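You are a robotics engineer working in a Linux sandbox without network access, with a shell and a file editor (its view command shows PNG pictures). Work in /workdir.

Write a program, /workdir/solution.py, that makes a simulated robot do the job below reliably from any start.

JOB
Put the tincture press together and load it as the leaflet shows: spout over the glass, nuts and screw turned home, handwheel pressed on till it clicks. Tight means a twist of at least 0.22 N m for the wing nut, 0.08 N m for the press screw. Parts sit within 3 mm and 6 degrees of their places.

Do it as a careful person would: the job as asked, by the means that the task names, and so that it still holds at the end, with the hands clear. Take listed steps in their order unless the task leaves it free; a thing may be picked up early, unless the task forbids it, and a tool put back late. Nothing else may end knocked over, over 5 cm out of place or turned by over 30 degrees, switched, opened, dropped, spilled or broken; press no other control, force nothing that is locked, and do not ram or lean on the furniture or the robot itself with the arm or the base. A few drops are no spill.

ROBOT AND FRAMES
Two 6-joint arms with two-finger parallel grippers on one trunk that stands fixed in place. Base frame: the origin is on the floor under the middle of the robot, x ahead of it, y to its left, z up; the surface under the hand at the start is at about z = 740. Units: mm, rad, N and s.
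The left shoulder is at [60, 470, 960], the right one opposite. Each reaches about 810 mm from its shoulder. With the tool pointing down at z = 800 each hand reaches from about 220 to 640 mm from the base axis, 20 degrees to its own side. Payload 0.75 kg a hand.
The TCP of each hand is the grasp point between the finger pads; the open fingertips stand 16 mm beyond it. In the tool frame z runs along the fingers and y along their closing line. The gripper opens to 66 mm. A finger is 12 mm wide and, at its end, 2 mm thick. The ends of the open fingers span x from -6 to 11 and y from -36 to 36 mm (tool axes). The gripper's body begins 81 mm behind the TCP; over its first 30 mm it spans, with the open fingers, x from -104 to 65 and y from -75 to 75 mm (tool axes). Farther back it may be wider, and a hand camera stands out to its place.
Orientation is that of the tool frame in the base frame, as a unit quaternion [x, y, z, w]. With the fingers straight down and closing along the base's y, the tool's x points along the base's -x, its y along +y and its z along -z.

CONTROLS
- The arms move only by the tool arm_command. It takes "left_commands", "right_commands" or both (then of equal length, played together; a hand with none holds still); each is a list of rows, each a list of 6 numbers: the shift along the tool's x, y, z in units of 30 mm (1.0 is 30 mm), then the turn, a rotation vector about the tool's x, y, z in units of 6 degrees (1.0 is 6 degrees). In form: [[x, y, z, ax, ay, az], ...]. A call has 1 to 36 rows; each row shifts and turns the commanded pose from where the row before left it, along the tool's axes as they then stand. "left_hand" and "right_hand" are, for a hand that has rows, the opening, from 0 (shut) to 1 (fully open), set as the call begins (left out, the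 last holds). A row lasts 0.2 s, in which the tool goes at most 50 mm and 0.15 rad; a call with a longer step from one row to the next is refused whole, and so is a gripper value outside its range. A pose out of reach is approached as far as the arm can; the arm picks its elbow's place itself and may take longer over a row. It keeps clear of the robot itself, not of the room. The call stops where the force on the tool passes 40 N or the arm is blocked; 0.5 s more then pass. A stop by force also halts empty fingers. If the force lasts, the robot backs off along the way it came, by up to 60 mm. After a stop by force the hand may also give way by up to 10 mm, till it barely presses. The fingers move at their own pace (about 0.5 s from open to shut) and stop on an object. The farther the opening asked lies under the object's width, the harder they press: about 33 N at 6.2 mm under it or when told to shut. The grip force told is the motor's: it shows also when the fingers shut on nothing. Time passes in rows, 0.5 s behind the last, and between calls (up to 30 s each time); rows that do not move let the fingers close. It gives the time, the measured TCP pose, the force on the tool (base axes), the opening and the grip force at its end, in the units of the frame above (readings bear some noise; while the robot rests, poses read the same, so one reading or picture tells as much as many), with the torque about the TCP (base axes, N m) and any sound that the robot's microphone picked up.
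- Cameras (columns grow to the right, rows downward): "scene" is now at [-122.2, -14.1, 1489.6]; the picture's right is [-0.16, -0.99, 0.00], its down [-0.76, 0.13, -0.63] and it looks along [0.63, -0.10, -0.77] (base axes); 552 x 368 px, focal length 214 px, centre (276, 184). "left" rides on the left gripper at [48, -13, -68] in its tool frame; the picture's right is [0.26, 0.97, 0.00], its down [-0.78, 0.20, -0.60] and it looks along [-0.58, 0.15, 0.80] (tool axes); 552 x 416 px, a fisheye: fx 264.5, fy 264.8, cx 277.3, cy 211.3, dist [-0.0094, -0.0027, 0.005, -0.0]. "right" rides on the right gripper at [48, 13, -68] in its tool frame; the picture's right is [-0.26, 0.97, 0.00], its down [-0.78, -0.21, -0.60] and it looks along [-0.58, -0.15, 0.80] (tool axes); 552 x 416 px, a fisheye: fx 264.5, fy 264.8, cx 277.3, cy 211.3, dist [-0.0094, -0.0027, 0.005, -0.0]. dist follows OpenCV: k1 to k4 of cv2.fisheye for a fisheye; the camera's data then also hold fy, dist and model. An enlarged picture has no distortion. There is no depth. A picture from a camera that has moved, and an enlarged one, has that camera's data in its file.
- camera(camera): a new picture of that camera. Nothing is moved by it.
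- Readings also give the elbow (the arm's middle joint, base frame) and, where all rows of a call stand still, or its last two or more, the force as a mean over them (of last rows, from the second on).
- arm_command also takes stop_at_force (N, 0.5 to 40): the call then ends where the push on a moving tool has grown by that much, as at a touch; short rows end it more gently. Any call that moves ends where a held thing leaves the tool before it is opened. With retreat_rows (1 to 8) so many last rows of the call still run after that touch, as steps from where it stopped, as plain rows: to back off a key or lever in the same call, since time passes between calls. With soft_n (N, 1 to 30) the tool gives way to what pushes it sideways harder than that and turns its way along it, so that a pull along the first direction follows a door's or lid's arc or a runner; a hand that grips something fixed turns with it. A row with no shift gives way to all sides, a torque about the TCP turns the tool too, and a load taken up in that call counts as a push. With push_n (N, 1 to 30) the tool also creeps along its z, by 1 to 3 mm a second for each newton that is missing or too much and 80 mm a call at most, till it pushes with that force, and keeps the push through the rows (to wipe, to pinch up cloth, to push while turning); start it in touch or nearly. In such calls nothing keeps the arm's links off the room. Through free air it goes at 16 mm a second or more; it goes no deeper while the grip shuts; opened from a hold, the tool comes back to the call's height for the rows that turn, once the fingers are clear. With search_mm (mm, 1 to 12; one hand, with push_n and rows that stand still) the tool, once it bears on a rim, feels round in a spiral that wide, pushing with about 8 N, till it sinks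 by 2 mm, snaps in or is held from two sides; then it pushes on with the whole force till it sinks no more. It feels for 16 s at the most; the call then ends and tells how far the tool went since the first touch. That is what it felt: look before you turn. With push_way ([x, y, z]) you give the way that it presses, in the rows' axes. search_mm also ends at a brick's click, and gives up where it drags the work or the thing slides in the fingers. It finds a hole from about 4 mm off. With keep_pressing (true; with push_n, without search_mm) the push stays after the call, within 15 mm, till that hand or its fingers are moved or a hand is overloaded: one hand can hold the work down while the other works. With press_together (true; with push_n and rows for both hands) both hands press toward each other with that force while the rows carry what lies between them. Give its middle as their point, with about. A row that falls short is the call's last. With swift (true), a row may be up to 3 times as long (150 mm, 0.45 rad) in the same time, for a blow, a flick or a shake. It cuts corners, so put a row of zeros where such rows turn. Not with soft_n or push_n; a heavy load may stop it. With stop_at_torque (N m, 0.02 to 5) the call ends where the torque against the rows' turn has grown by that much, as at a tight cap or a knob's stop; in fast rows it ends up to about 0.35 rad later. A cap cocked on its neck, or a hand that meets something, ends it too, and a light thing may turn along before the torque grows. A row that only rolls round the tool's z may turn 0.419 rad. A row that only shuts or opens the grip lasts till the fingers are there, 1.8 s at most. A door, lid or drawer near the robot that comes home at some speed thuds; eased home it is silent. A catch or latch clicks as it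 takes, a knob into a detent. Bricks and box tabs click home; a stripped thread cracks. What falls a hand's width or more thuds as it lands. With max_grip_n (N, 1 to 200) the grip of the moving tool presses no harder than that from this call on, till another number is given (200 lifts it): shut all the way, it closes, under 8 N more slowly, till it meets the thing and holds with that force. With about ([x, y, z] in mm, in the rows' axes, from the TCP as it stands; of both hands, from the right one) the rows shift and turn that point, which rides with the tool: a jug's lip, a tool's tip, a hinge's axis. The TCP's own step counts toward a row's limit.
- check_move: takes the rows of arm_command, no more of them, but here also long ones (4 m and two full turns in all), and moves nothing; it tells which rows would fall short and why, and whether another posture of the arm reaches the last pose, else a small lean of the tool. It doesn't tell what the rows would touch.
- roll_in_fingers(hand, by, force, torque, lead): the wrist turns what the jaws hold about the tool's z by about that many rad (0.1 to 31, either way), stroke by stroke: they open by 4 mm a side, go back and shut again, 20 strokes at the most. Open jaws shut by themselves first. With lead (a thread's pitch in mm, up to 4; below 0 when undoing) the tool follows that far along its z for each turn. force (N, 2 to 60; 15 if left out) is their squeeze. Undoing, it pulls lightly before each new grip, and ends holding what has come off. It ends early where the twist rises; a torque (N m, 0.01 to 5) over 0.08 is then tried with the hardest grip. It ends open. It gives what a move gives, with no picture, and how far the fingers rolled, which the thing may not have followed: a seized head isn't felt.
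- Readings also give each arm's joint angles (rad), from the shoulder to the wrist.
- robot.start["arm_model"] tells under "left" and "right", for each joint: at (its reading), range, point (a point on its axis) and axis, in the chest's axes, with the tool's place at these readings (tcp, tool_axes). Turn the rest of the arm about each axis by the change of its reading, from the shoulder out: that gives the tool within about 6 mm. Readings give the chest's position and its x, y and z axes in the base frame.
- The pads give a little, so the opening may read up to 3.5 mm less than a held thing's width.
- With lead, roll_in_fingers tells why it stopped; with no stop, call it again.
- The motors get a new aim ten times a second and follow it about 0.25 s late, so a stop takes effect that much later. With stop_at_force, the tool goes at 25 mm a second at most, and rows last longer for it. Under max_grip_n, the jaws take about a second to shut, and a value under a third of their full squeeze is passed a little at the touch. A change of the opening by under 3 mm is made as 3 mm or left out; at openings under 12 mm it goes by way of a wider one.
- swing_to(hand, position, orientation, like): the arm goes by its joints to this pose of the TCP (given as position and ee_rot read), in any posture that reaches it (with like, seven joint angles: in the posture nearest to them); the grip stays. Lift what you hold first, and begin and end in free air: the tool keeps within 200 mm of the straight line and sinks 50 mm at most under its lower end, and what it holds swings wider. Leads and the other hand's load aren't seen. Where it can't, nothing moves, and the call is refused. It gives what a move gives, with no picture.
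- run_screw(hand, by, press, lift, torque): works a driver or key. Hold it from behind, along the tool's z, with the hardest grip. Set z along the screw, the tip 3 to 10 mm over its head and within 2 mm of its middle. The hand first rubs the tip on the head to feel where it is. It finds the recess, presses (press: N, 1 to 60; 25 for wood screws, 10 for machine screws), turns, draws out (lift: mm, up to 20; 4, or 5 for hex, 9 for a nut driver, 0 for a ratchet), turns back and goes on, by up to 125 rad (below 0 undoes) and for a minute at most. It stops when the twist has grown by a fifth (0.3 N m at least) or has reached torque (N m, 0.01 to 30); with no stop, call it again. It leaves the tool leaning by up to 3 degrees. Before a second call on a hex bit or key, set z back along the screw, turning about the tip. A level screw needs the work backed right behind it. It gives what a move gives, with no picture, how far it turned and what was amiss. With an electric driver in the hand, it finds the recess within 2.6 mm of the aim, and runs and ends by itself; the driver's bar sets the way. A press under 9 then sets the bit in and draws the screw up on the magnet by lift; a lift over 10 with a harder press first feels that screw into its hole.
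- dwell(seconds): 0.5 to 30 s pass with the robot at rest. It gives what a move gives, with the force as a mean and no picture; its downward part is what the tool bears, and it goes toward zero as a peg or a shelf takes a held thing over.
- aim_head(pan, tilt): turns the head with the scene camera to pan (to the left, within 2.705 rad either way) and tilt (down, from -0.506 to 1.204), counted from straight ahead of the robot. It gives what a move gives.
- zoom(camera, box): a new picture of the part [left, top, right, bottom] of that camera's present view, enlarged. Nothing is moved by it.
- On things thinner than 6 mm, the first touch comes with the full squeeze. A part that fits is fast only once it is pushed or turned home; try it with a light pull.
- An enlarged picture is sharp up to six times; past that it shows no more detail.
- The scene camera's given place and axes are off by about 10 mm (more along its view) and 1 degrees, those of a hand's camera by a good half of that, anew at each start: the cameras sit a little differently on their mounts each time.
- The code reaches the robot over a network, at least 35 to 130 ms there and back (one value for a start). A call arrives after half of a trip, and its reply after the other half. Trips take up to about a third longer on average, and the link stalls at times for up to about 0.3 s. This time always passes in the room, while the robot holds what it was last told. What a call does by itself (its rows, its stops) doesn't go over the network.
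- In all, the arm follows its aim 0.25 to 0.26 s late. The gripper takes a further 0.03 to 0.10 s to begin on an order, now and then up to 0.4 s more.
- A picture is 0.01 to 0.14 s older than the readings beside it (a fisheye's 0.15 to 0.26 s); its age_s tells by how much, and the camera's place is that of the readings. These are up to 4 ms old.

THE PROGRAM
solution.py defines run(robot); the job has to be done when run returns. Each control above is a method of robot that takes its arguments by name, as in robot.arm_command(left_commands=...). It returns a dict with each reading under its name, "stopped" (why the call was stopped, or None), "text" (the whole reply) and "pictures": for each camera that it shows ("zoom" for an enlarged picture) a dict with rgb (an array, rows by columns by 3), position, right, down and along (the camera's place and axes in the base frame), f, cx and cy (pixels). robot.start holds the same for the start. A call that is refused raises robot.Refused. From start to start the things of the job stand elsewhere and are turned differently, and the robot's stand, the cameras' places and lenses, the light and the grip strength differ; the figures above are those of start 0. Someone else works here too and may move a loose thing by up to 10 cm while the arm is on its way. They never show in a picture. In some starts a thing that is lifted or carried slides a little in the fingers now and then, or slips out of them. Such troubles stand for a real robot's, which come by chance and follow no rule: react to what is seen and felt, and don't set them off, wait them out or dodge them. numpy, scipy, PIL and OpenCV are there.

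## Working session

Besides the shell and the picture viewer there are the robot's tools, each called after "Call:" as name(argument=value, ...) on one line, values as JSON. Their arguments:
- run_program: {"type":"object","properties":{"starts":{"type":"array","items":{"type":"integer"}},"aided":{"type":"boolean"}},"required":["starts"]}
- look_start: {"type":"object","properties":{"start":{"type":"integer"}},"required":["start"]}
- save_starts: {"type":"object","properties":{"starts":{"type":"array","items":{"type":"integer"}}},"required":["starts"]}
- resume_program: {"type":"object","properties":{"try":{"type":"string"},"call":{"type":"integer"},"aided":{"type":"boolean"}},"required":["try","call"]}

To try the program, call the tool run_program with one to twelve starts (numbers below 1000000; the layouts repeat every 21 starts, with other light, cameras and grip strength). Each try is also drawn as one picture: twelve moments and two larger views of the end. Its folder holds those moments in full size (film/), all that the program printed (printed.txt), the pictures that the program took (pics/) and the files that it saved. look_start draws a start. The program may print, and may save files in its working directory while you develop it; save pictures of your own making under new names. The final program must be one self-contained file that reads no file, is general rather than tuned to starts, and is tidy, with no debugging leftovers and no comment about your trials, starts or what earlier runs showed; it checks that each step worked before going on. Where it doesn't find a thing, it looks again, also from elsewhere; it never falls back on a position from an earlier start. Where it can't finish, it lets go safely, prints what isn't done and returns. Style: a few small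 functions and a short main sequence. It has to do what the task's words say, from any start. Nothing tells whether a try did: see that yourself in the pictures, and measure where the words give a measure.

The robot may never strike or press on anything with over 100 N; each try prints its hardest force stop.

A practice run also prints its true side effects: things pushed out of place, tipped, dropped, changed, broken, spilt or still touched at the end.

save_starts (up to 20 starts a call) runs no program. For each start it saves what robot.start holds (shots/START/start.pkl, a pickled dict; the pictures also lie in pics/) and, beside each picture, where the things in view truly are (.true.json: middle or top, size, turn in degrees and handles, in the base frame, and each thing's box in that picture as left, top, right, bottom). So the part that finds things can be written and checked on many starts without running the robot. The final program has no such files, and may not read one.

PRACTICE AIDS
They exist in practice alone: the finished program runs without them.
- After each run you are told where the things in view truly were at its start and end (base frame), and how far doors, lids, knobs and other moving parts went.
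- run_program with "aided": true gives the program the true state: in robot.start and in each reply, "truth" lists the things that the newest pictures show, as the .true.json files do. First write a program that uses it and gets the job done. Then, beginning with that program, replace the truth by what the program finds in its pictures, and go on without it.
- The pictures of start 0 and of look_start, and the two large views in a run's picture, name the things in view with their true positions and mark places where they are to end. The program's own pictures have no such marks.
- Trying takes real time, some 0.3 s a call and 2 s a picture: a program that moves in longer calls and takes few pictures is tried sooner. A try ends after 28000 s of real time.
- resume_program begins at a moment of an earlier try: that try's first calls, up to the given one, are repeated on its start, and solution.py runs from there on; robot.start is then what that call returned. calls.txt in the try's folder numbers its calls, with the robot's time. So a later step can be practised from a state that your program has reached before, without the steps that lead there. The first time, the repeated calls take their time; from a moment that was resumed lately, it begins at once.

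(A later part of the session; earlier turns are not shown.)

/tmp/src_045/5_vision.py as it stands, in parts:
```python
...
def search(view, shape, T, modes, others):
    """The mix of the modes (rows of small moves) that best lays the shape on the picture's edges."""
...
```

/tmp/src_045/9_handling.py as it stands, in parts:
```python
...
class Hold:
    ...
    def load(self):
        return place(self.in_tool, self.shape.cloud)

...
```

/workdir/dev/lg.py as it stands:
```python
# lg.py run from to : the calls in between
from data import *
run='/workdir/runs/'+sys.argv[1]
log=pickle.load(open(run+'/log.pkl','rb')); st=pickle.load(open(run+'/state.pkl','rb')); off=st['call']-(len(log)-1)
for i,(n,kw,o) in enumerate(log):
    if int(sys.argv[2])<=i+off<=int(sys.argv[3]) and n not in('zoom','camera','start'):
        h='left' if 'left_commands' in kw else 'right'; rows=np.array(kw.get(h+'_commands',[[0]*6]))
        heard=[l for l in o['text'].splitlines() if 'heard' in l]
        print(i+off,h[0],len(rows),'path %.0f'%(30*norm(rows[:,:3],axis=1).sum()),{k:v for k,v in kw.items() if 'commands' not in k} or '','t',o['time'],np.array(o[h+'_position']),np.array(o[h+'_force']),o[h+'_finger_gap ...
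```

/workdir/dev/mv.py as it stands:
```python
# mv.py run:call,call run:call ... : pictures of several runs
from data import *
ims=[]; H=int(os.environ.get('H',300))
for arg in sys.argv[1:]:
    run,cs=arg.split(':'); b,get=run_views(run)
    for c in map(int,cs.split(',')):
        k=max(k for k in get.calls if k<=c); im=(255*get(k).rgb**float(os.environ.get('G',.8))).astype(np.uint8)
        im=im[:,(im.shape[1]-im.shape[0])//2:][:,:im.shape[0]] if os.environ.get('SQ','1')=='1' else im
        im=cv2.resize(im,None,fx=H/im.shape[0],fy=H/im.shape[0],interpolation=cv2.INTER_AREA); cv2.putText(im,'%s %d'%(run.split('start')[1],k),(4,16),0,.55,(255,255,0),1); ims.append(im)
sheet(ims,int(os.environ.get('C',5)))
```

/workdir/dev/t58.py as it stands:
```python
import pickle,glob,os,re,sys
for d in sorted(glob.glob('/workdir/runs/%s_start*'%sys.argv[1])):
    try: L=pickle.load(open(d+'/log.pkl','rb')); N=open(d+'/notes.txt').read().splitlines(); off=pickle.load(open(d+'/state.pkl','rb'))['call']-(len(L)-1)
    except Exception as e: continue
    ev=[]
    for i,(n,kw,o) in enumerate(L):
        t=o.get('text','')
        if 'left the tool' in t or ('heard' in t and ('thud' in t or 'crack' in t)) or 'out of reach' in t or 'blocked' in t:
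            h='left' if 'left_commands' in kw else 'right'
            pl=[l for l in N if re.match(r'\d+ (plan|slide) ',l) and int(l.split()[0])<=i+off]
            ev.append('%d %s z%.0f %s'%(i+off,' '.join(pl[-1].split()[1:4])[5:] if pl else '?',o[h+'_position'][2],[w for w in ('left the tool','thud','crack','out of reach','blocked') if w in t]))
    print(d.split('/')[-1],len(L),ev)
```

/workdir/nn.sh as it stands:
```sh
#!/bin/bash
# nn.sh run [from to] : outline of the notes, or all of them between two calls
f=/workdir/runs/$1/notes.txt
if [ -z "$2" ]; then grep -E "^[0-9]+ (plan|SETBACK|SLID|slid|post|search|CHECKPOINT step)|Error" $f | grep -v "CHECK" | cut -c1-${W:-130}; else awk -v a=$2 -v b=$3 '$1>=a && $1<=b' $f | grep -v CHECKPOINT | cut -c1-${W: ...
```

View /workdir/pics/a.png

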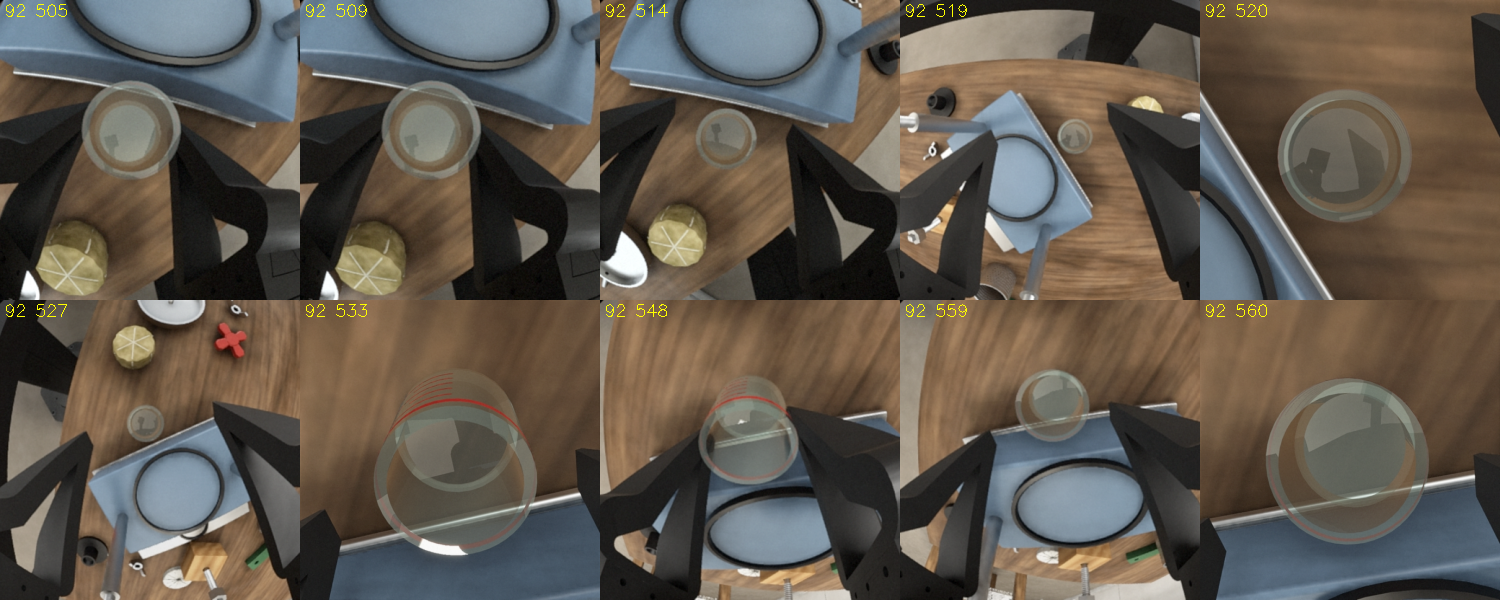

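```bash
cd /workdir; ./nn.sh 045_start92 0 32; grep -h " sight" runs/04[0235]_start*/notes.txt | awk '$1<60' | cut -c1-70 | awk 'NR%3==0' | head -40; ./nn.sh 045_start76 549 640;  cd dev; python3 lg.py 045_start76 552 600;  python3 mv.py 045_start76:555,559,566,574,581,587,595,599,606,611
```

```text
44 sight [89.6 91.1 81.8 91.7 93.5 90.2 92.1 87.8 85.8 86.7]
46 sight [86.2 83.7 91.4 90.5 83.2 77.3 81.6 90.1 84.2 83.4]
44 sight [86.4 91.7 88.2 87.8 84.8 89.2 92.3 93.9 91.4 92.7]
46 sight [91.1 90.9 86.  85.2 84.6 94.4 91.8 96.  90.  92. ]
45 sight [93.5 92.1 93.1 93.6 89.9 94.5 90.8 96.1 86.8 91.9]
45 sight [90.4 92.3 90.4 86.7 94.  93.6 95.  94.3 91.1 88.2]
46 sight [89.1 91.5 93.4 95.5 87.3 85.7 88.2 81.4 85.4 84.6]
44 sight [89.9 90.8 89.4 90.4 89.1 90.1 90.9 91.5 93.4 89.7]
45 sight [83.6 90.1 85.3 84.9 81.5 92.9 86.4 89.2 92.8 87.6]
44 sight [91.2 91.6 90.2 89.7 85.7 93.4 89.3 84.9 89.1 88.7]
46 sight [87.6 86.  88.8 91.1 87.9 84.9 86.2 91.4 92.  92.5]
46 sight [86.9 88.8 90.8 86.8 83.4 85.4 91.  86.2 84.6 84.4]
45 sight [93.7 91.8 91.1 88.2 89.5 89.7 90.5 90.7 90.7 90.3]
43 sight [86.7 87.2 89.5 88.8 89.6 86.6 86.1 79.1 85.4 85.3]
44 sight [90.8 91.4 92.1 89.5 91.5 88.8 92.9 83.4 90.  88.2]
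45 sight [85.5 84.3 90.7 87.7 92.2 92.6 89.  87.8 89.4 92.9]
45 sight [88.3 91.3 88.8 89.6 83.8 92.4 92.4 92.7 92.9 89.9]
45 sight [90.9 87.6 87.6 88.5 86.9 87.8 91.6 89.8 88.4 84.9]
46 sight [82.1 84.8 84.1 87.3 83.7 87.5 83.  84.7 87.2 79.4]
45 sight [89.7 89.6 93.8 94.  89.2 79.5 83.9 89.1 80.  85.6]
46 sight [82.7 91.  88.7 89.7 84.1 90.1 88.9 89.2 89.4 85.7]
45 sight [89.3 86.3 92.6 89.  81.6 88.8 93.4 88.9 94.3 91.4]
45 sight [88.1 83.  90.7 86.9 92.  87.7 89.8 92.2 90.5 85.3]
42 sight [91.9 89.  81.6 90.7 88.6 81.7 85.6 84.8 86.8 86. ]
43 sight [90.  94.6 87.1 90.7 85.8 90.9 87.1 87.5 88.4 84.7]
45 sight [89.8 87.9 91.5 84.8 87.7 91.3 92.8 87.1 88.4 90.4]
45 sight [88.9 94.4 94.9 89.5 93.4 87.5 86.1 88.8 86.9 87. ]
45 sight [87.1 87.6 87.5 87.3 83.9 87.2 86.9 89.5 91.5 79.5]
44 sight [93.7 89.3 91.9 93.9 86.3 85.3 85.3 80.1 82.2 88.7]
44 sight [78.6 80.3 83.4 81.8 84.4 77.2 77.6 87.3 74.3 81.1]
45 sight [86.4 91.6 88.6 90.5 88.4 84.6 82.2 77.2 75.1 83.6]
46 sight [90.1 94.1 91.8 87.1 92.1 90.3 91.8 92.9 83.4 92.6]
44 sight [94.2 94.  88.1 93.6 93.3 92.8 90.7 90.5 89.4 88.3]
45 sight [91.  89.2 87.9 88.7 89.9 93.1 92.3 86.2 88.9 88.5]
45 sight [83.4 87.  84.1 83.5 84.6 86.  84.2 83.4 77.7 80.2]
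46 sight [84.6 84.6 85.4 88.  84.1 80.8 79.8 89.4 87.2 82.9]
45 sight [86.6 87.2 89.4 87.4 84.4 90.  93.5 89.5 94.2 89.9]
46 sight [88.2 85.2 83.  84.2 87.2 92.5 92.  93.  88.7 93.2]
43 sight [90.6 88.7 94.  91.5 91.3 88.5 92.6 89.5 88.2 86.4]
43 sight [68.6 77.8 75.  75.6 74.2 69.1 73.3 73.  71.3 79. ]
549 measure plate right 0.97 [-0.5 -0.4 -0.5 -0.1  0.1  0. ] 
549 SITS plate [2.4 0.1 0.4 0. ] 0.1
549 SITS plate [2.4 0.1 0.4 0. ] 0.1
549 SITS crossbar [320.3 173.4   0.8  62.1] -177.4
549 plan crossbar left [510.6 367.2] goal [395.8  67.3 916.3] cost 0+6+0 tilt 0.01
553 measure crossbar left 0.84 [-0.8  0.6  0.1 -0.1 -0.2 -0.1] 
557 measure crossbar left 0.89 [-0.1  0.4  0.2  0.6  0.1 -0. ] 
558 at [ 0.1 -1.9 -0.4 -0.   0.2  0.1] [-5.1  1.8  3.1]
561 hand crossbar 0.76 gap 29.7 [-0.1 -0.3  0.4 -0.3  0.1 -0.2]
562 SETBACK the left arm was stopped: stopped in row 5 (left hand): the held thing left the tool; the commanded pose is now the measured one 
569 measure crossbar left 0.07 [ -0.7  20.4  -1.   -0.   -0.3 -19.1] 
575 measure crossbar left 0.48 [ 0.7 -0.8  5.1 -0.1 -0.   0.2] 
575 measure crossbar left 0.49 [ 0.1 -0.1  0.3 -0.1 -0.1 -0. ] 
575 SITS crossbar [296.5 168.4   0.2  79.2] -172.4
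575 plan crossbar left [442.6 361. ] goal [395.8  67.3 916.3] cost 0+6+0 tilt 0.00
578 measure crossbar left 0.52 [-0.7 -1.   0.5 -0.6  0.2  0.1] 
581 measure crossbar left 0.48 [-0.4 -0.4  0.3 -0.5 -0.1  0. ] 
582 at [-0.1  1.3  1.8 -0.6 -0.  -0. ] [0.8 0.5 2.8]
585 hand crossbar 0.46 gap 29.5 [ 1.4  0.1 -1.5  2.5 -0.1 -0. ]
587 hand crossbar 0.44 gap 29.7 [ 3.2  0.1 -1.5  2.9 -1.   0.2]
587 SETBACK the crossbar is not in the hand as it should be 
596 SITS crossbar [299.6 137.    1.5  79.3] -141.0
596 plan crossbar left [446.8 363.3] goal [395.8  67.3 916.3] cost 0+15+0 tilt 0.03
599 measure crossbar left 0.15 [ 0.2  0.8 -1.8 -0.  -0.   1.3] 
599 SETBACK the crossbar is not where it was 
606 measure crossbar left 0.27 [-1.9  3.6 -2.2  0.   0.1 -0.3] 
612 measure crossbar left 0.46 [28.3  0.3  1.1  0.2 -0.   0.5] 
614 measure crossbar left 0.24 [-0.8 -1.3  0.8  0.1 -0.   0.4] 
634 measure crossbar left 0.50 [-21.   -0.    4.   -0.    0.1   0.2] 
636 measure crossbar left 0.22 [11.2 -1.6  1.3 -0.1 -0.   0.3] 
638 measure crossbar left 0.13 [-20.3  -2.    2.4   0.1   0.    0.4] 
638 SETBACK the crossbar cannot be found 
552 l 23 path 546  t 1375.2 [515.2 356.5 803. ] [ 1.6 -1.1  2.2] 53.9  
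554 l 9 path 21  t 1377.9 [517.7 358.8 782.8] [-1.9  0.4  2.2] 53.9  
555 l 10 path 54  t 1380.5 [518.7 358.4 785.5] [0.4 0.5 1.9] 53.9  
556 l 10 path 51  t 1383.1 [517.4 357.6 785.7] [ 1.7 -1.3  3. ] 53.9  
558 l 6 path 24  t 1385.3 [515.5 357.1 759. ] [-5.1  1.8  3.1] 53.9  
559 l 3 path 0 {'max_grip_n': 200, 'left_hand': 0.0} t 1386.7 [515.8 356.8 759. ] [-5.5  2.2  2.3] 29.7  
560 l 10 path 60  t 1389.2 [514.9 356.8 801.6] [-0.3  0.1 -7. ] 29.7  
562 l 25 path 498  t 1392.8 [519.  356.4 945.8] [ 1.2 -0.1  1.2] 0.0  stopped in row 5 (left hand): the held thing left the tool; the commanded pose is now the 
563 l 4 path 0  t 1394.1 [519.  356.4 945.8] [ 0.8 -1.2  0.8] 0.0  
564 l 3 path 0 {'max_grip_n': 200, 'left_hand': 0.12121212121212122} t 1395.5 [519.6 356.3 945.6] [ 5.5 -1.7  1.6] 7.9  
565 l 8 path 58  t 1397.7 [518.7 356.3 993.8] [-1.6  1.7 -3.2] 7.9  
566 l 3 path 0 {'max_grip_n': 200, 'left_hand': 1.0} t 1399.3 [518.7 356.6 995. ] [-0.1  0.9 -3.3] 66.0  
567 r 3 path 0 {'max_grip_n': 200, 'right_hand': 1.0} t 1400.7 [ 294.2 -481.6 1080.9] [ 1.5 -0.1  1. ] 65.8  
568 l 17 path 161  t 1405.1 [493.7 321.7 889.4] [ 2.3 -1.3  3.1] 66.0  
570 l 36 path 195  t 1413.8 [505.2 315.5 994.9] [-10.5   2.1  -1.9] 66.0  
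572 l 10 path 137  t 1416.9 [542.2 444.8 991.3] [7.2 0.2 2.6] 66.0  
574 l 13 path 230  t 1422.8 [478.3 377.4 860.5] [ 0.2 -0.5  2.2] 66.0  
576 l 3 path 0 {'max_grip_n': 200, 'left_hand': 0.8181818181818182} t 1425.1 [478.  377.7 859.7] [ 0.  -0.1  0.6] 53.9  
577 l 17 path 118  t 1429.2 [449.4 358.7 807.7] [2.2 0.  1.9] 53.9  
579 l 9 path 23  t 1431.9 [448.8 358.6 791.9] [ 1.4 -0.4  1.9] 53.9  
580 l 10 path 45  t 1434.5 [448.4 360.1 788.6] [2.2 0.3 1.7] 53.9  
582 l 5 path 25  t 1436.5 [448.6 358.1 763.5] [0.8 0.5 2.8] 53.9  
583 l 3 path 0 {'max_grip_n': 200, 'left_hand': 0.0} t 1438.4 [448.6 358.2 763.5] [2.  0.1 4.3] 29.5  
584 l 10 path 59  t 1441.0 [447.2 358.5 804.8] [-0.6  0.2 -6.8] 29.5  
586 l 19 path 481  t 1446.5 [400.4  60.7 976.6] [-8.8 12.1 -6.4] 29.7  
588 l 20 path 528  t 1453.7 [451.7 363.1 793.3] [ 1.4 -0.3  3. ] 0.0  stopped in row 19 (left hand): the held thing left the tool; the commanded pose is now the heard: thud
589 l 4 path 0  t 1455.1 [450.9 362.8 793.2] [-2.2 -0.7 -0.3] 0.0  
590 l 3 path 0 {'max_grip_n': 200, 'left_hand': 0.8181818181818182} t 1456.7 [450.7 363.  793.3] [-1.2 -0.5  0.1] 53.9  
591 l 7 path 52  t 1458.6 [449.8 363.6 836.6] [-1.9  1.  -4.4] 53.9  
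592 l 4 path 8  t 1460.0 [450.  363.5 836.9] [ 1.6 -0.2 -0.5] 53.9  
593 l 3 path 0 {'max_grip_n': 200, 'left_hand': 0.9378787878787879} t 1461.4 [450.  363.4 837. ] [ 1.6 -1.  -1. ] 62.0  
594 l 7 path 55  t 1463.4 [448.8 363.5 884.1] [-0.5  0.6 -4.6] 62.0  
595 l 3 path 0 {'max_grip_n': 200, 'left_hand': 1.0} t 1464.7 [449.2 363.9 884.9] [ 0.3  0.2 -3. ] 66.0  
596 r 3 path 0 {'max_grip_n': 200, 'right_hand': 1.0} t 1465.9 [ 294.  -481.7 1080.8] [-0.3 -0.8 -0.2] 65.8  
597 l 3 path 0 {'max_grip_n': 200, 'left_hand': 0.8181818181818182} t 1467.5 [449.  363.7 885.7] [-2.4  1.1 -3.1] 53.9  
598 l 5 path 59  t 1469.2 [450.7 360.8 839.4] [1.5 0.  2.6] 53.9  
600 l 4 path 3  t 1470.8 [449.8 361.1 837. ] [ 0.4 -0.6  1.5] 53.9  
```

View /workdir/pics/a.png

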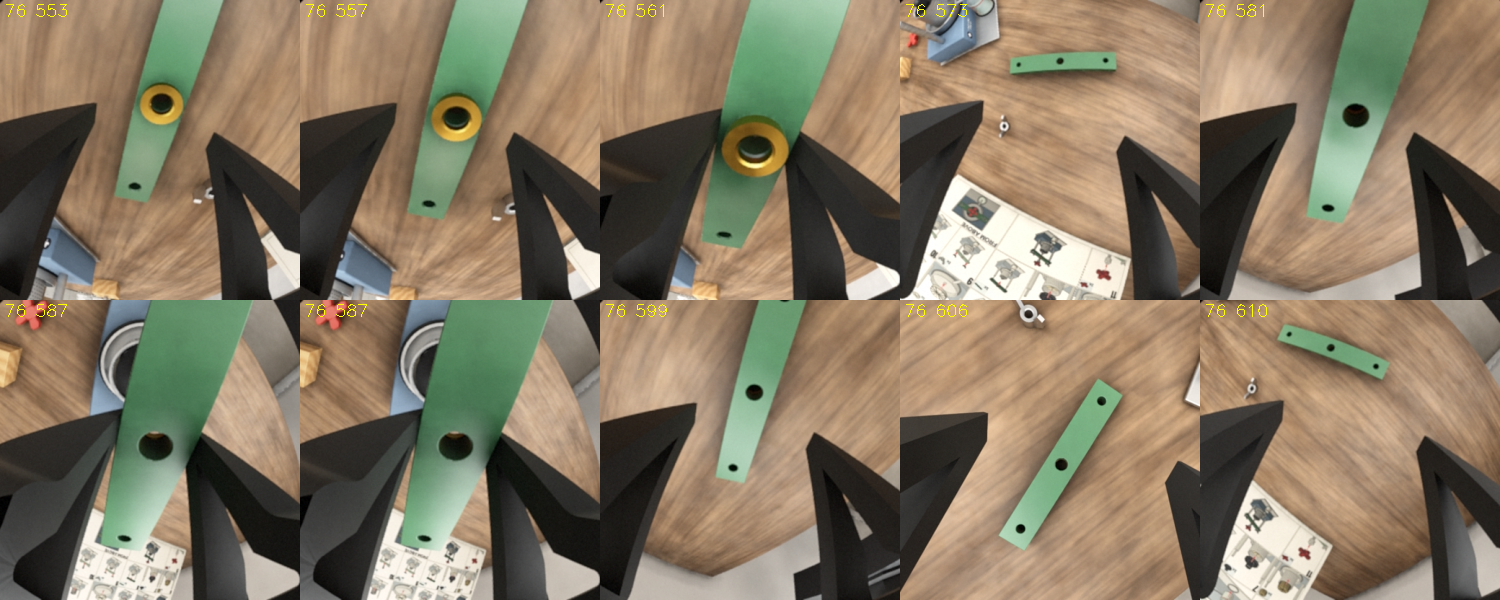

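```bash
cd /workdir; for r in runs/04[0235]_*; do echo -n "${r#runs/} "; grep "hand crossbar" $r/notes.txt | sed 's/hand crossbar //; s/gap//; s/\[/ /; s/\]//' | awk '{printf "%s:(%s %s %s) ", $1, $4,$6,$8}' | cut -c1-200; echo; done | grep -v '^$'; cd dev; python3 t58.py 045; python3 lg.py 040_start58 143 152; python3 lg.py 040_start59 443 450;  python3 lg.py 035_start34 717 724; python3 mv.py 040_start58:146,149,157,163,165 040_start59:445,448,455
```

```text
040_start42 105:(-0. -1.7 0.5) 107:(-0.1 -1.6 0.3) 491:(0.7 -0.3 -0.1) 493:(0.6 -0.3 0.) 497:(0.6 -0.3 0.1) 
040_start44 591:(-1.6 -2.3 -0.6) 593:(-1.7 -2.2 -0.6) 599:(-1.7 -2.2 -0.6) 
040_start46 104:(0.8 -0.9 -0.) 106:(1. -1.1 0.) 428:(0.1 -0.4 0.2) 430:(0.4 -0.7 0.4) 434:(0.3 -0.6 0.2) 
040_start47 142:(2. -0.6 -0.4) 144:(2.1 -0.7 -0.4) 428:(-0.2 -0.8 -0.3) 430:(-0.2 -0.8 -0.3) 435:(-0.2 -0.8 -0.3) 
040_start49 136:(-0.8 1.5 0.2) 139:(-0.7 1.1 0.4) 565:(-0.1 0.8 0.3) 567:(-0.3 2.9 0.4) 573:(-0.5 3.1 0.2) 579:(-0.5 3.1 0.3) 585:(-0.5 3. 0.3) 
040_start52 156:(1.1 0.3 0.2) 158:(1.2 0.3 0.) 558:(-0.7 -0.4 -0.2) 560:(-0.9 -0.1 -0.2) 563:(-0.9 -0.1 -0.1) 
040_start53 84:(1.9 0.7 0.4) 86:(1.7 0.8 0.3) 449:(-1.9 -2. -0.7) 451:(-1.6 -2.2 -0.7) 457:(-1.6 -2.2 -0.7) 461:(-1.7 -2.2 -0.7) 
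040_start54 523:(1.1 -0.1 0.3) 525:(1.1 -0.2 0.4) 530:(1. -0.1 0.5) 
040_start58 149:(2.9 -0.1 -0.8) 
040_start59 121:(-0.1 1.5 -0.7) 123:(-0.2 1.6 -0.6) 169:(2.4 1.6 -0.2) 171:(2.5 1.4 -0.1) 272:(-0.2 0.6 -0.8) 274:(0. 0.2 -0.6) 467:(0.4 0.8 -0.1) 469:(0.7 0.7 0.) 475:(0.7 0.7 0.) 478:(0.7 0.7 0.) 
042_start43 446:(-1.1 -0.8 -0.3) 448:(-1.1 -1. -0.3) 452:(-1.1 -1. -0.1) 
042_start45 525:(-0.8 -1. -0.5) 527:(-0.8 -1.2 -0.3) 533:(-0.7 -1.2 -0.2) 
042_start48 135:(-2.8 0.3 0.3) 137:(-3. 0.6 0.3) 156:(-1.9 -3.1 -0.7) 158:(-1.8 -3.1 -0.9) 477:(-0.8 -1.5 -0.6) 479:(-0.8 -1.6 -0.2) 483:(-0.9 -1.5 -0.4) 
042_start50 171:(-0. 1.5 -0.2) 173:(0.6 1. -0.) 
042_start51 160:(-1.3 -1.7 -1.) 162:(-1.1 -2. -0.8) 543:(-1.7 -1.4 0.6) 546:(-1.5 -1.7 0.8) 552:(-1.5 -1.8 0.9) 556:(-1.6 -1.4 0.6) 559:(-1.7 -1.2 0.5) 
042_start55 154:(2. 1.1 0.2) 156:(2. 1. 0.) 543:(1.8 0.9 -0.3) 545:(1.8 1. -0.2) 549:(1.8 1.1 -0.1) 555:(1.7 1.1 -0.1) 558:(1.8 1. -0.1) 
042_start57 124:(-0.4 -1.3 0.3) 126:(-0.5 -1. 0.3) 489:(0.6 -0.5 -0.7) 491:(1.1 -1. -0.7) 495:(1.1 -1.1 -0.6) 
042_start60 98:(1.7 -2.8 0.3) 100:(1.5 -2.6 0.2) 430:(-0. 0.2 -0.6) 432:(0.1 -0. -0.4) 437:(0.1 -0. -0.4) 
042_start62 151:(-1.9 0.7 0.2) 153:(-1.9 0.7 0.2) 486:(-0.7 -0.8 0.3) 489:(-0.3 -1.2 0.4) 493:(-0.3 -1.2 0.3) 
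042_start79 557:(0.6 -0.5 0.9) 560:(1. -0.8 0.5) 564:(1. -0.8 0.5) 
043_start100 555:(-2.2 -1.9 -1.) 557:(-1.9 -2. -0.8) 562:(-1.9 -2. -0.7) 
043_start56 328:(-0.6 -1.5 -0.5) 330:(-0.6 -1.5 -0.4) 334:(-0.6 -1.5 -0.4) 
043_start61 454:(2.7 -0.1 1.) 457:(2.8 -0.2 1.1) 463:(2.9 -0.3 1.) 469:(2.9 -0.2 0.9) 
043_start63 105:(-0.2 -0.3 -0.1) 107:(0.1 -0.7 -0.5) 465:(0.2 0.6 -0.2) 467:(0.1 0.6 -0.2) 473:(0.2 0.5 -0.1) 477:(0.1 0.6 -0.2) 
043_start65 454:(0.3 0.4 -0.5) 456:(0.4 0.1 -0.3) 461:(0.6 -0. -0.3) 
043_start67 109:(-0.7 -1.2 0.2) 111:(-0.6 -1.4 0.3) 
043_start68 219:(1.5 2.2 -0.) 221:(1.5 2.2 -0.1) 467:(1.2 2.3 -0.1) 469:(1.1 2.4 -0.1) 474:(1. 2.4 -0.1) 
043_start69 101:(1.2 0. -0.1) 103:(1.2 0.2 -0.4) 121:(1.1 0.7 0.6) 123:(1.2 0.4 0.5) 417:(-0.3 1.2 -0.9) 419:(0.1 3.7 -0.5) 423:(-0. 3.9 -0.5) 427:(0.1 3.8 -0.5) 
043_start70 148:(-1. 1.4 -0.1) 151:(-0.8 1. 0.5) 526:(-0.3 -0.3 -0.3) 528:(-0.2 -0.4 -0.1) 534:(-0.1 -0.5 0.1) 539:(-0.2 -0.4 0.) 
043_start71 209:(2.9 1.6 0.4) 211:(2.6 2.1 0.5) 230:(-0.6 -0.8 -0.6) 232:(-0.5 -0.9 -0.5) 555:(-0.4 0.3 -0.3) 557:(-0.4 0.3 0.) 561:(-0.3 0. 0.3) 
045_start121 512:(0.8 -0.6 -0.2) 514:(0.9 -0.1 -0.) 519:(0.6 0.2 -0.1) 
045_start72 121:(-0.4 -1.8 -0.5) 123:(-0.3 -1.9 -0.7) 233:(0.4 0.3 0.7) 236:(0.2 0.6 0.9) 253:(2.1 -0.2 0.6) 255:(2. -0.3 0.5) 303:(0.3 -0.3 -0.2) 305:(0.6 -0.7 0.1) 321:(-1.6 -1.6 -0.2) 324:(-1.5 -1.7 -0.5) 611:
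045_start75 488:(-0.7 -1.9 0.5) 490:(-0.7 -1.9 0.5) 493:(-0.8 -1.8 0.5) 
045_start76 148:(-0.3 -1.7 0.5) 150:(-0.1 -1.7 0.4) 561:(-0.1 0.4 0.1) 585:(1.4 -1.5 -0.1) 587:(3.2 -1.5 -1.) 
045_start83 132:(-1.1 -1.7 -0.7) 134:(-1.2 -1.7 -0.5) 483:(-1.8 1.2 -0.) 485:(-1.8 5. 0.3) 490:(-1.9 5.2 0.2) 
045_start86 569:(-0.5 -0.2 -0.3) 571:(-0.6 -0.2 -0.1) 575:(-0.6 -0.2 -0.1) 
045_start88 121:(2.3 0.9 0.4) 123:(2.4 0.8 0.5) 490:(-1. -1.1 0.) 492:(-1. -1.1 0.2) 498:(-0.9 -1.1 0.2) 501:(-1. -1.1 0.3) 
045_start89 121:(-0.2 -1.6 -0.4) 123:(-0.2 -1.6 -0.6) 420:(-1. 0.5 -0.6) 422:(-1. 0.4 -0.5) 425:(-1. 0.4 -0.6) 
045_start91 174:(-1. 1.6 0.2) 177:(-1. 1.5 0.2) 604:(0.2 2.1 0.) 607:(0.1 2. 0.3) 613:(-0. 2.2 0.5) 619:(-0. 2.2 0.5) 
045_start92 
045_start121 909 ["167 wing nut z784 ['left the tool']", "192 wing nut z768 ['left the tool']"]
045_start72 1056 ["183 wing nut z826 ['left the tool']", "209 wing nut z793 ['left the tool']"]
045_start75 914 ["261  149 ('r', z879 ['blocked']"]
045_start76 888 ["188 wing nut z858 ['left the tool']", "562 crossbar left z946 ['left the tool']", "588 crossbar left z793 ['left the tool', 'thud']"]
045_start83 908 ["171 wing nut z807 ['left the tool']", "233 wing nut z760 ['left the tool']"]
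045_start86 997 ["215  176 ('r', z876 ['blocked']", "237  156 ('r', z879 ['blocked']"]
045_start88 938 ["102 crossbar left z794 ['left the tool']", "179 wing nut z903 ['left the tool', 'thud']", "245 wing nut z764 ['left the tool']", "418 bundle left z815 ['left the tool']", "844 press screw z996 ['out of reach']"]
045_start89 855 []
045_start91 1055 ["156 wing nut z804 ['left the tool']", "229 wing nut z986 ['left the tool', 'thud']"]
045_start92 733 ["284 wing nut z759 ['left the tool']", "340 wing nut z763 ['left the tool']"]
144 r 11 path 46  t 419.9 [ 680.7 -197.7  784.1] [-13.1  -5.1   2.3] 45.5  
146 r 4 path 12  t 421.6 [ 682.1 -196.8  774.5] [-9.4 -3.9  2.4] 45.5  
147 r 3 path 0 {'max_grip_n': 200, 'right_hand': 0.0} t 423.0 [ 684.2 -196.3  775. ] [-9.6 -4.   3.3] 23.5  
148 r 10 path 64  t 425.6 [ 677.7 -199.5  806.1] [-0.3 -0.6 -6.7] 23.5  
150 r 25 path 772  t 428.3 [ 652.4 -200.6 1001.2] [-10.3  -5.   -2.3] 0.0  stopped in row 8 (right hand): the held thing left the tool; the commanded pose is now the heard: thud
151 l 3 path 0 {'max_grip_n': 200, 'left_hand': 1.0} t 429.6 [ 281.8  466.1 1078.7] [ 1.8 -0.3  1.6] 65.8  
152 r 4 path 0  t 431.0 [ 653.7 -202.3 1000. ] [-11.5  -5.3  -3. ] 0.0  
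443 l 10 path 39  t 1008.6 [506.6 -32.7 788.7] [-8.6  8.4  2.7] 53.9  
444 l 10 path 42  t 1011.2 [507.2 -33.9 789.3] [-10.1   8.9   2.2] 53.9  
446 l 5 path 25  t 1013.0 [507.4 -34.4 764.8] [-9.   8.4  3.7] 53.9  
447 l 3 path 0 {'max_grip_n': 200, 'left_hand': 0.0} t 1014.4 [508.7 -35.7 765.8] [-4.4  5.2  2.3] 29.7  
448 l 10 path 58  t 1017.4 [503.4 -33.6 807. ] [ 4.1 -3.8 -0.9] 0.0  stopped in row 10 (left hand): the held thing left the tool; the commanded pose is now the
449 l 4 path 0  t 1018.8 [503.4 -33.5 806.9] [ 3.6 -4.2  0.7] 0.0  
450 l 3 path 0 {'max_grip_n': 200, 'left_hand': 0.12121212121212122} t 1020.1 [503.8 -32.7 806.7] [ 3.  -2.6 -1.4] 8.0  
718 l 4 path 11  t 1802.6 [637.8 110.1 780.7] [-4.6  3.3  3.1] 46.4  
719 l 3 path 0 {'max_grip_n': 200, 'left_hand': 0.0} t 1804.0 [638.6 109.2 780.9] [ 3.5 -1.7  2.8] 21.8  
720 l 10 path 64  t 1806.7 [634.4 112.  814.1] [ 3.4 -0.4 -6. ] 21.8  
722 l 16 path 377  t 1809.3 [611.   95.5 834.3] [-7.8  7.2  0.4] 0.0  stopped in row 4 (left hand): the held thing left the tool; the commanded pose is now the 
723 l 4 path 0  t 1810.7 [616.4 100.7 836.5] [-8.7  5.7  1.2] 0.0  
724 l 3 path 0 {'max_grip_n': 200, 'left_hand': 0.12121212121212122} t 1812.1 [617.3 100.1 837.1] [ 2.8 -1.9  1. ] 8.0  
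```

View /workdir/pics/a.png

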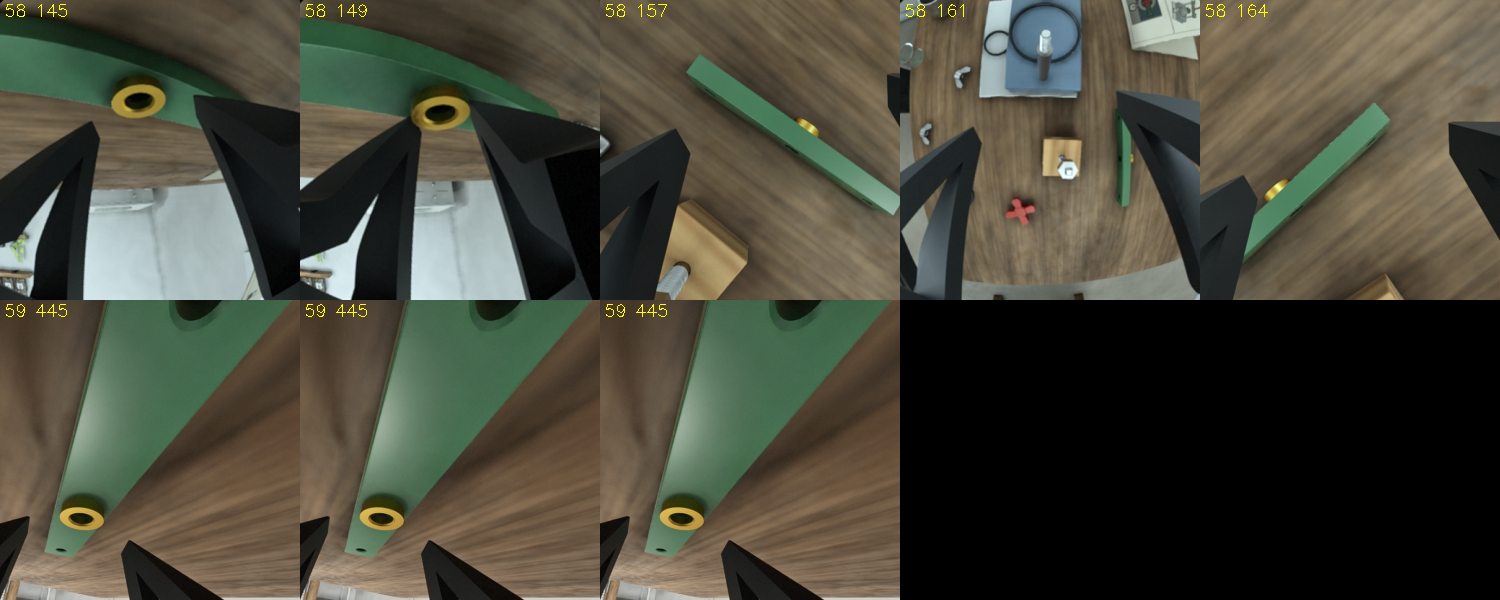

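```bash
cd /workdir/dev; cat > t72.py <<'E'
import pickle,glob,re,sys,numpy as np
for d in sorted(glob.glob('/workdir/runs/%s_start*'%sys.argv[1])):
    L=pickle.load(open(d+'/log.pkl','rb')); N=open(d+'/notes.txt').read().splitlines(); off=pickle.load(open(d+'/state.pkl','rb'))['call']-(len(L)-1)
    plans=[(int(l.split()[0]),l) for l in N if re.match(r'\d+ (plan|slide|CHECKPOINT wing nut on)',l)]
    for (c,l),(c2,_) in zip(plans,plans[1:]+[(len(L)+off-1,'')]):
        if 'plan wing nut' not in l: continue
        h='left' if ' left ' in l else 'right'; s=''
        for i in range(c+1-off,c2+1-off):
            n,kw,o=L[i]
            if kw.get(h+'_hand')==0 and 'max_grip_n' in kw: s+=' g%d:%.0f'%(kw['max_grip_n'],o[h+'_finger_gap'])
            if 'left the tool' in o.get('text',''): s+=' LEFT@%.0f(%s)'%(o[h+'_position'][2],re.search(r'row (\d+)',o['text']).group(1)+'/%d'%len(kw[h+'_commands']))
        hs=[x for x in N if x.split()[0].isdigit() and c<int(x.split()[0])<=c2]
        hand=[re.findall(r'-?\d+\.\d*',x.split('[')[1]) for x in hs if ' hand ' in x]
        s+=' '+' '.join('(%s,%s|%s)'%tuple(round(float(v[k])) for k in (1,2,3)) for v in hand[:2])
        sb=[x.split('SETBACK')[1][:38] for x in hs if 'SETBACK' in x]
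        z=re.findall(r'-?\d+\.\d*',l.split('[')[2].split(']')[0])[2]
        print(d.split('start')[-1],c,h[0],'t'+l.split()[-1],'z%.0f'%float(z),s,*sb[:1])
E
python3 t72.py 045
```

```text
121 147 r t0.54 z742    the fingers did not get round the winTraceback (most recent call last):
  File "/workdir/dev/t72.py", line 13, in <module>
    hand=[re.findall(r'-?\d+\.\d*',x.split('[')[1]) for x in hs if ' hand ' in x]
                                   ~~~~~~~~~~~~^^^
IndexError: list index out of range
```

```bash
cd /workdir/dev; sed -i "s/if ' hand ' in x/if x.split()[1]=='hand'/" t72.py; python3 t72.py 045 | grep -v "z9[34]"
```

```text
121 147 r t0.54 z742    the fingers did not get round the win
121 159 r t0.30 z744  g6:38 LEFT@784(5/10)   the wing nut is not in the hand as it
121 175 r t0.45 z743  g6:38 LEFT@768(6/6) (0,-1|-2) (0,-2|-3)  the wing nut is not where it was 
121 203 r t0.20 z742  g200:39 (0,-2|-1) (0,-2|-1)
121 220 r t0.65 z740  g6:39 (2,0|12) (2,0|15)
121 236 r t0.20 z744  g200:39 g200:14 (0,-2|0) (0,-1|0)
72 130 r t0.30 z744  g6:39 (-3,-1|-10) (-3,-2|-11)  the wing nut has slid in the hand 
72 153 r t0.43 z743  g6:40 (0,2|1) (0,2|1)
72 172 r t0.10 z744  g6:40 LEFT@826(7/19) (0,1|0)  the right arm was stopped: stopped in
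72 196 r t0.45 z743  g6:39 LEFT@793(23/23) (0,-1|1)  the right arm was stopped: stopped in
72 262 r t0.43 z743    the fingers did not get round the win
72 331 r t0.45 z743  g6:39 g200:14 (0,0|1) (0,0|1)Traceback (most recent call last):
  File "/workdir/dev/t72.py", line 12, in <module>
    hs=[x for x in N if x.split()[0].isdigit() and c<int(x.split()[0])<=c2]
                        ~~~~~~~~~^^^
IndexError: list index out of range
```

```bash
cd /workdir/dev; sed -i "s/N=open(d+'\/notes.txt').read().splitlines()/N=[x for x in open(d+'\/notes.txt').read().splitlines() if x.strip()]/" t72.py; python3 t72.py 045 | grep -v "z9[34]" | tail -n +13; for r in 040 042 043 045; do python3 t72.py $r > /tmp/nut_$r.txt; echo $r picks $(wc -l < /tmp/nut_$r.txt) soft $(grep -c ' g6:' /tmp/nut_$r.txt) softleft $(grep ' g6:' /tmp/nut_$r.txt | grep -c LEFT) hardleft $(grep -v ' g6:' /tmp/nut_$r.txt | grep -c LEFT) notround $(grep -c 'did not get round' /tmp/nut_$r.txt); done; grep -h "LEFT" /tmp/nut_04[023].txt | cut -c1-120
```

```text
75 107 r t0.30 z743  g6:39 (3,-1|12) (3,-1|11)
75 125 r t0.65 z742  g6:40 g200:14 (1,2|9) (1,2|9)
76 176 r t0.45 z744  g6:38 LEFT@858(5/28) (-4,0|-17)  the right arm was stopped: stopped in
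76 195 r t0.40 z743  g200:39 (0,0|0) (0,0|-1)
76 215 r t0.54 z743    the fingers did not get round the win
76 227 l t0.30 z744  g6:40 (0,-2|0) (0,-1|-1)  the wing nut is not where it was 
76 254 l t0.00 z740  g200:39 (0,-1|1) (0,0|0)
83 141 r t0.10 z748  g6:39 (0,-1|-2) (0,-1|-2)
83 160 l t0.43 z744  g6:39 LEFT@807(9/10)   the wing nut is not in the hand as it
83 178 l t0.43 z744  g6:40 (0,2|-1) (-1,1|-4)
83 199 r t0.10 z748  g6:40 (0,-1|0) (0,-1|0)
83 220 r t0.85 z742  g6:38 LEFT@760(6/6) (0,0|1) (1,0|3)
86 111 r t0.71 z742    the fingers did not get round the win
86 123 r t0.20 z744  g6:40 (0,0|0) (0,0|1)
86 142 r t0.10 z744  g6:40 (0,-1|-1) (0,-1|0)
86 244 r t0.01 z740  g200:39 g200:14 (0,-1|0) (0,-1|0)
88 148 r t0.55 z748  g200:11 (1,0|1) (0,1|2)
88 167 l t0.45 z743  g6:38 LEFT@903(5/10) (0,-1|-1)  the left arm was stopped: stopped in 
88 215 l t0.10 z748  g6:40 (0,-3|1) (0,-2|1)
88 232 l t0.65 z743  g6:39 LEFT@764(6/6) g200:14 (0,2|1) (0,2|1)
89 129 r t0.54 z743    the fingers did not get round the win
89 141 r t0.20 z744  g6:40 (0,-1|0) (0,-1|0)
89 162 r t0.85 z743  g6:39 g200:14 (2,0|6) (2,0|6)
91 145 r t0.65 z742  g6:38 LEFT@804(3/25) (4,2|14)  the right arm was stopped: stopped in
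91 184 r t0.01 z740  g200:39 (0,-1|0) (1,-1|0)
91 202 l t0.71 z743    the fingers did not get round the win
91 216 l t0.65 z743  g6:40 LEFT@986(32/36) (2,-1|9)  the left arm was stopped: stopped in 
91 243 r t0.00 z740  g200:39 (1,1|0) (1,1|0)
92 165 r t0.54 z743    the fingers did not get round the win
92 193 r t0.20 z744  g6:37 (3,0|19) (3,0|20)  the wing nut has slid in the hand 
92 268 r t0.85 z740  g6:38 LEFT@759(6/6) (1,0|1) (1,0|1)
92 288 r t0.40 z744  g200:39 (0,-3|0) (0,-3|0)
92 307 l t0.30 z748  g200:11 (0,-2|0) (0,-2|0)
92 326 l t0.65 z742  g6:38 LEFT@763(6/6) (0,0|2) (0,-1|2)
92 442 l t0.01 z740  g200:39 (0,-1|0) (0,-2|0)
040 picks 56 soft 23 softleft 6 hardleft 0 notround 8
042 picks 67 soft 27 softleft 11 hardleft 0 notround 5
043 picks 57 soft 24 softleft 9 hardleft 0 notround 3
045 picks 63 soft 29 softleft 13 hardleft 0 notround 7
42 135 r t0.85 z740  g6:38 LEFT@765(6/6) (0,0|0) (0,0|0)
46 191 r t0.20 z744  g6:38 LEFT@764(6/6) (0,0|0) (0,0|0)
49 148 l t0.65 z743  g6:35 LEFT@769(4/10)   the wing nut is not in the hand as it
49 203 r t0.65 z742  g6:39 LEFT@766(6/6) (0,1|-1) (0,1|-1)
52 264 r t0.65 z742  g6:38 LEFT@762(6/6) g200:14 LEFT@879(6/7) (3,1|15) (3,1|15)
59 196 l t0.65 z743  g6:38 LEFT@758(6/6) g200:14 (0,0|0) (0,0|0)
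43 226 r t0.45 z743  g6:38 LEFT@763(6/6) (0,-1|-1) (0,-1|-1)
48 185 l t0.65 z742  g6:38 LEFT@763(6/6) (-1,0|-2) (-1,0|-2)
48 226 l t0.85 z742  g6:39 LEFT@762(6/6) g200:14 LEFT@884(6/7) (0,0|0) (0,0|0)
50 201 l t0.45 z743  g6:38 LEFT@750(6/6) (0,-1|1) (0,-1|1)
55 208 l t0.65 z743  g6:39 LEFT@755(6/6) (0,-1|0) (0,-1|0)
55 245 r t0.45 z744  g6:39 LEFT@754(6/6) (3,-1|14) (3,0|12)
57 151 r t0.65 z742  g6:40 g200:14 LEFT@876(6/7) (0,0|1) (0,0|1)
60 133 l t0.20 z744  g6:38 LEFT@764(4/4) (0,0|0) (0,0|0)
62 178 r t0.85 z742  g6:39 LEFT@760(6/6) (0,1|-1) (0,1|-1)  the wing nut is not where it was
62 220 r t0.65 z742  g6:39 LEFT@762(1/4) g200:14 (0,1|1) (0,1|1)
79 157 r t0.65 z743  g6:39 LEFT@768(6/6) (-2,-1|-14) (-2,0|-13)
61 118 r t0.45 z743  g6:38 LEFT@765(6/6) (0,0|1) (0,0|0)
63 152 r t0.65 z743  g6:38 LEFT@770(6/6) (0,1|1) (0,1|1)
65 146 r t0.10 z744  g6:39 LEFT@811(19/35) (-4,-1|-14)  the right arm was stopped: stopped in
67 155 l t0.85 z740  g6:38 LEFT@755(6/6) (0,-1|0) (0,-1|0)
67 192 l t0.65 z742  g6:39 LEFT@756(6/6) g200:14 (0,0|0) (0,-1|1)
68 501 r t0.45 z742  g6:49 g6:39 LEFT@768(6/6) (-1,0|-2) (-1,0|-2)
69 184 l t0.45 z744  g6:38 LEFT@759(6/6) g200:14 (-1,0|0) (-1,0|0)
70 180 r t0.65 z744  g6:38 LEFT@778(5/9)   the wing nut is not in the hand as it
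71 256 l t0.45 z743  g6:39 LEFT@757(6/6) (-1,-1|-3) (-1,-2|-4)
```

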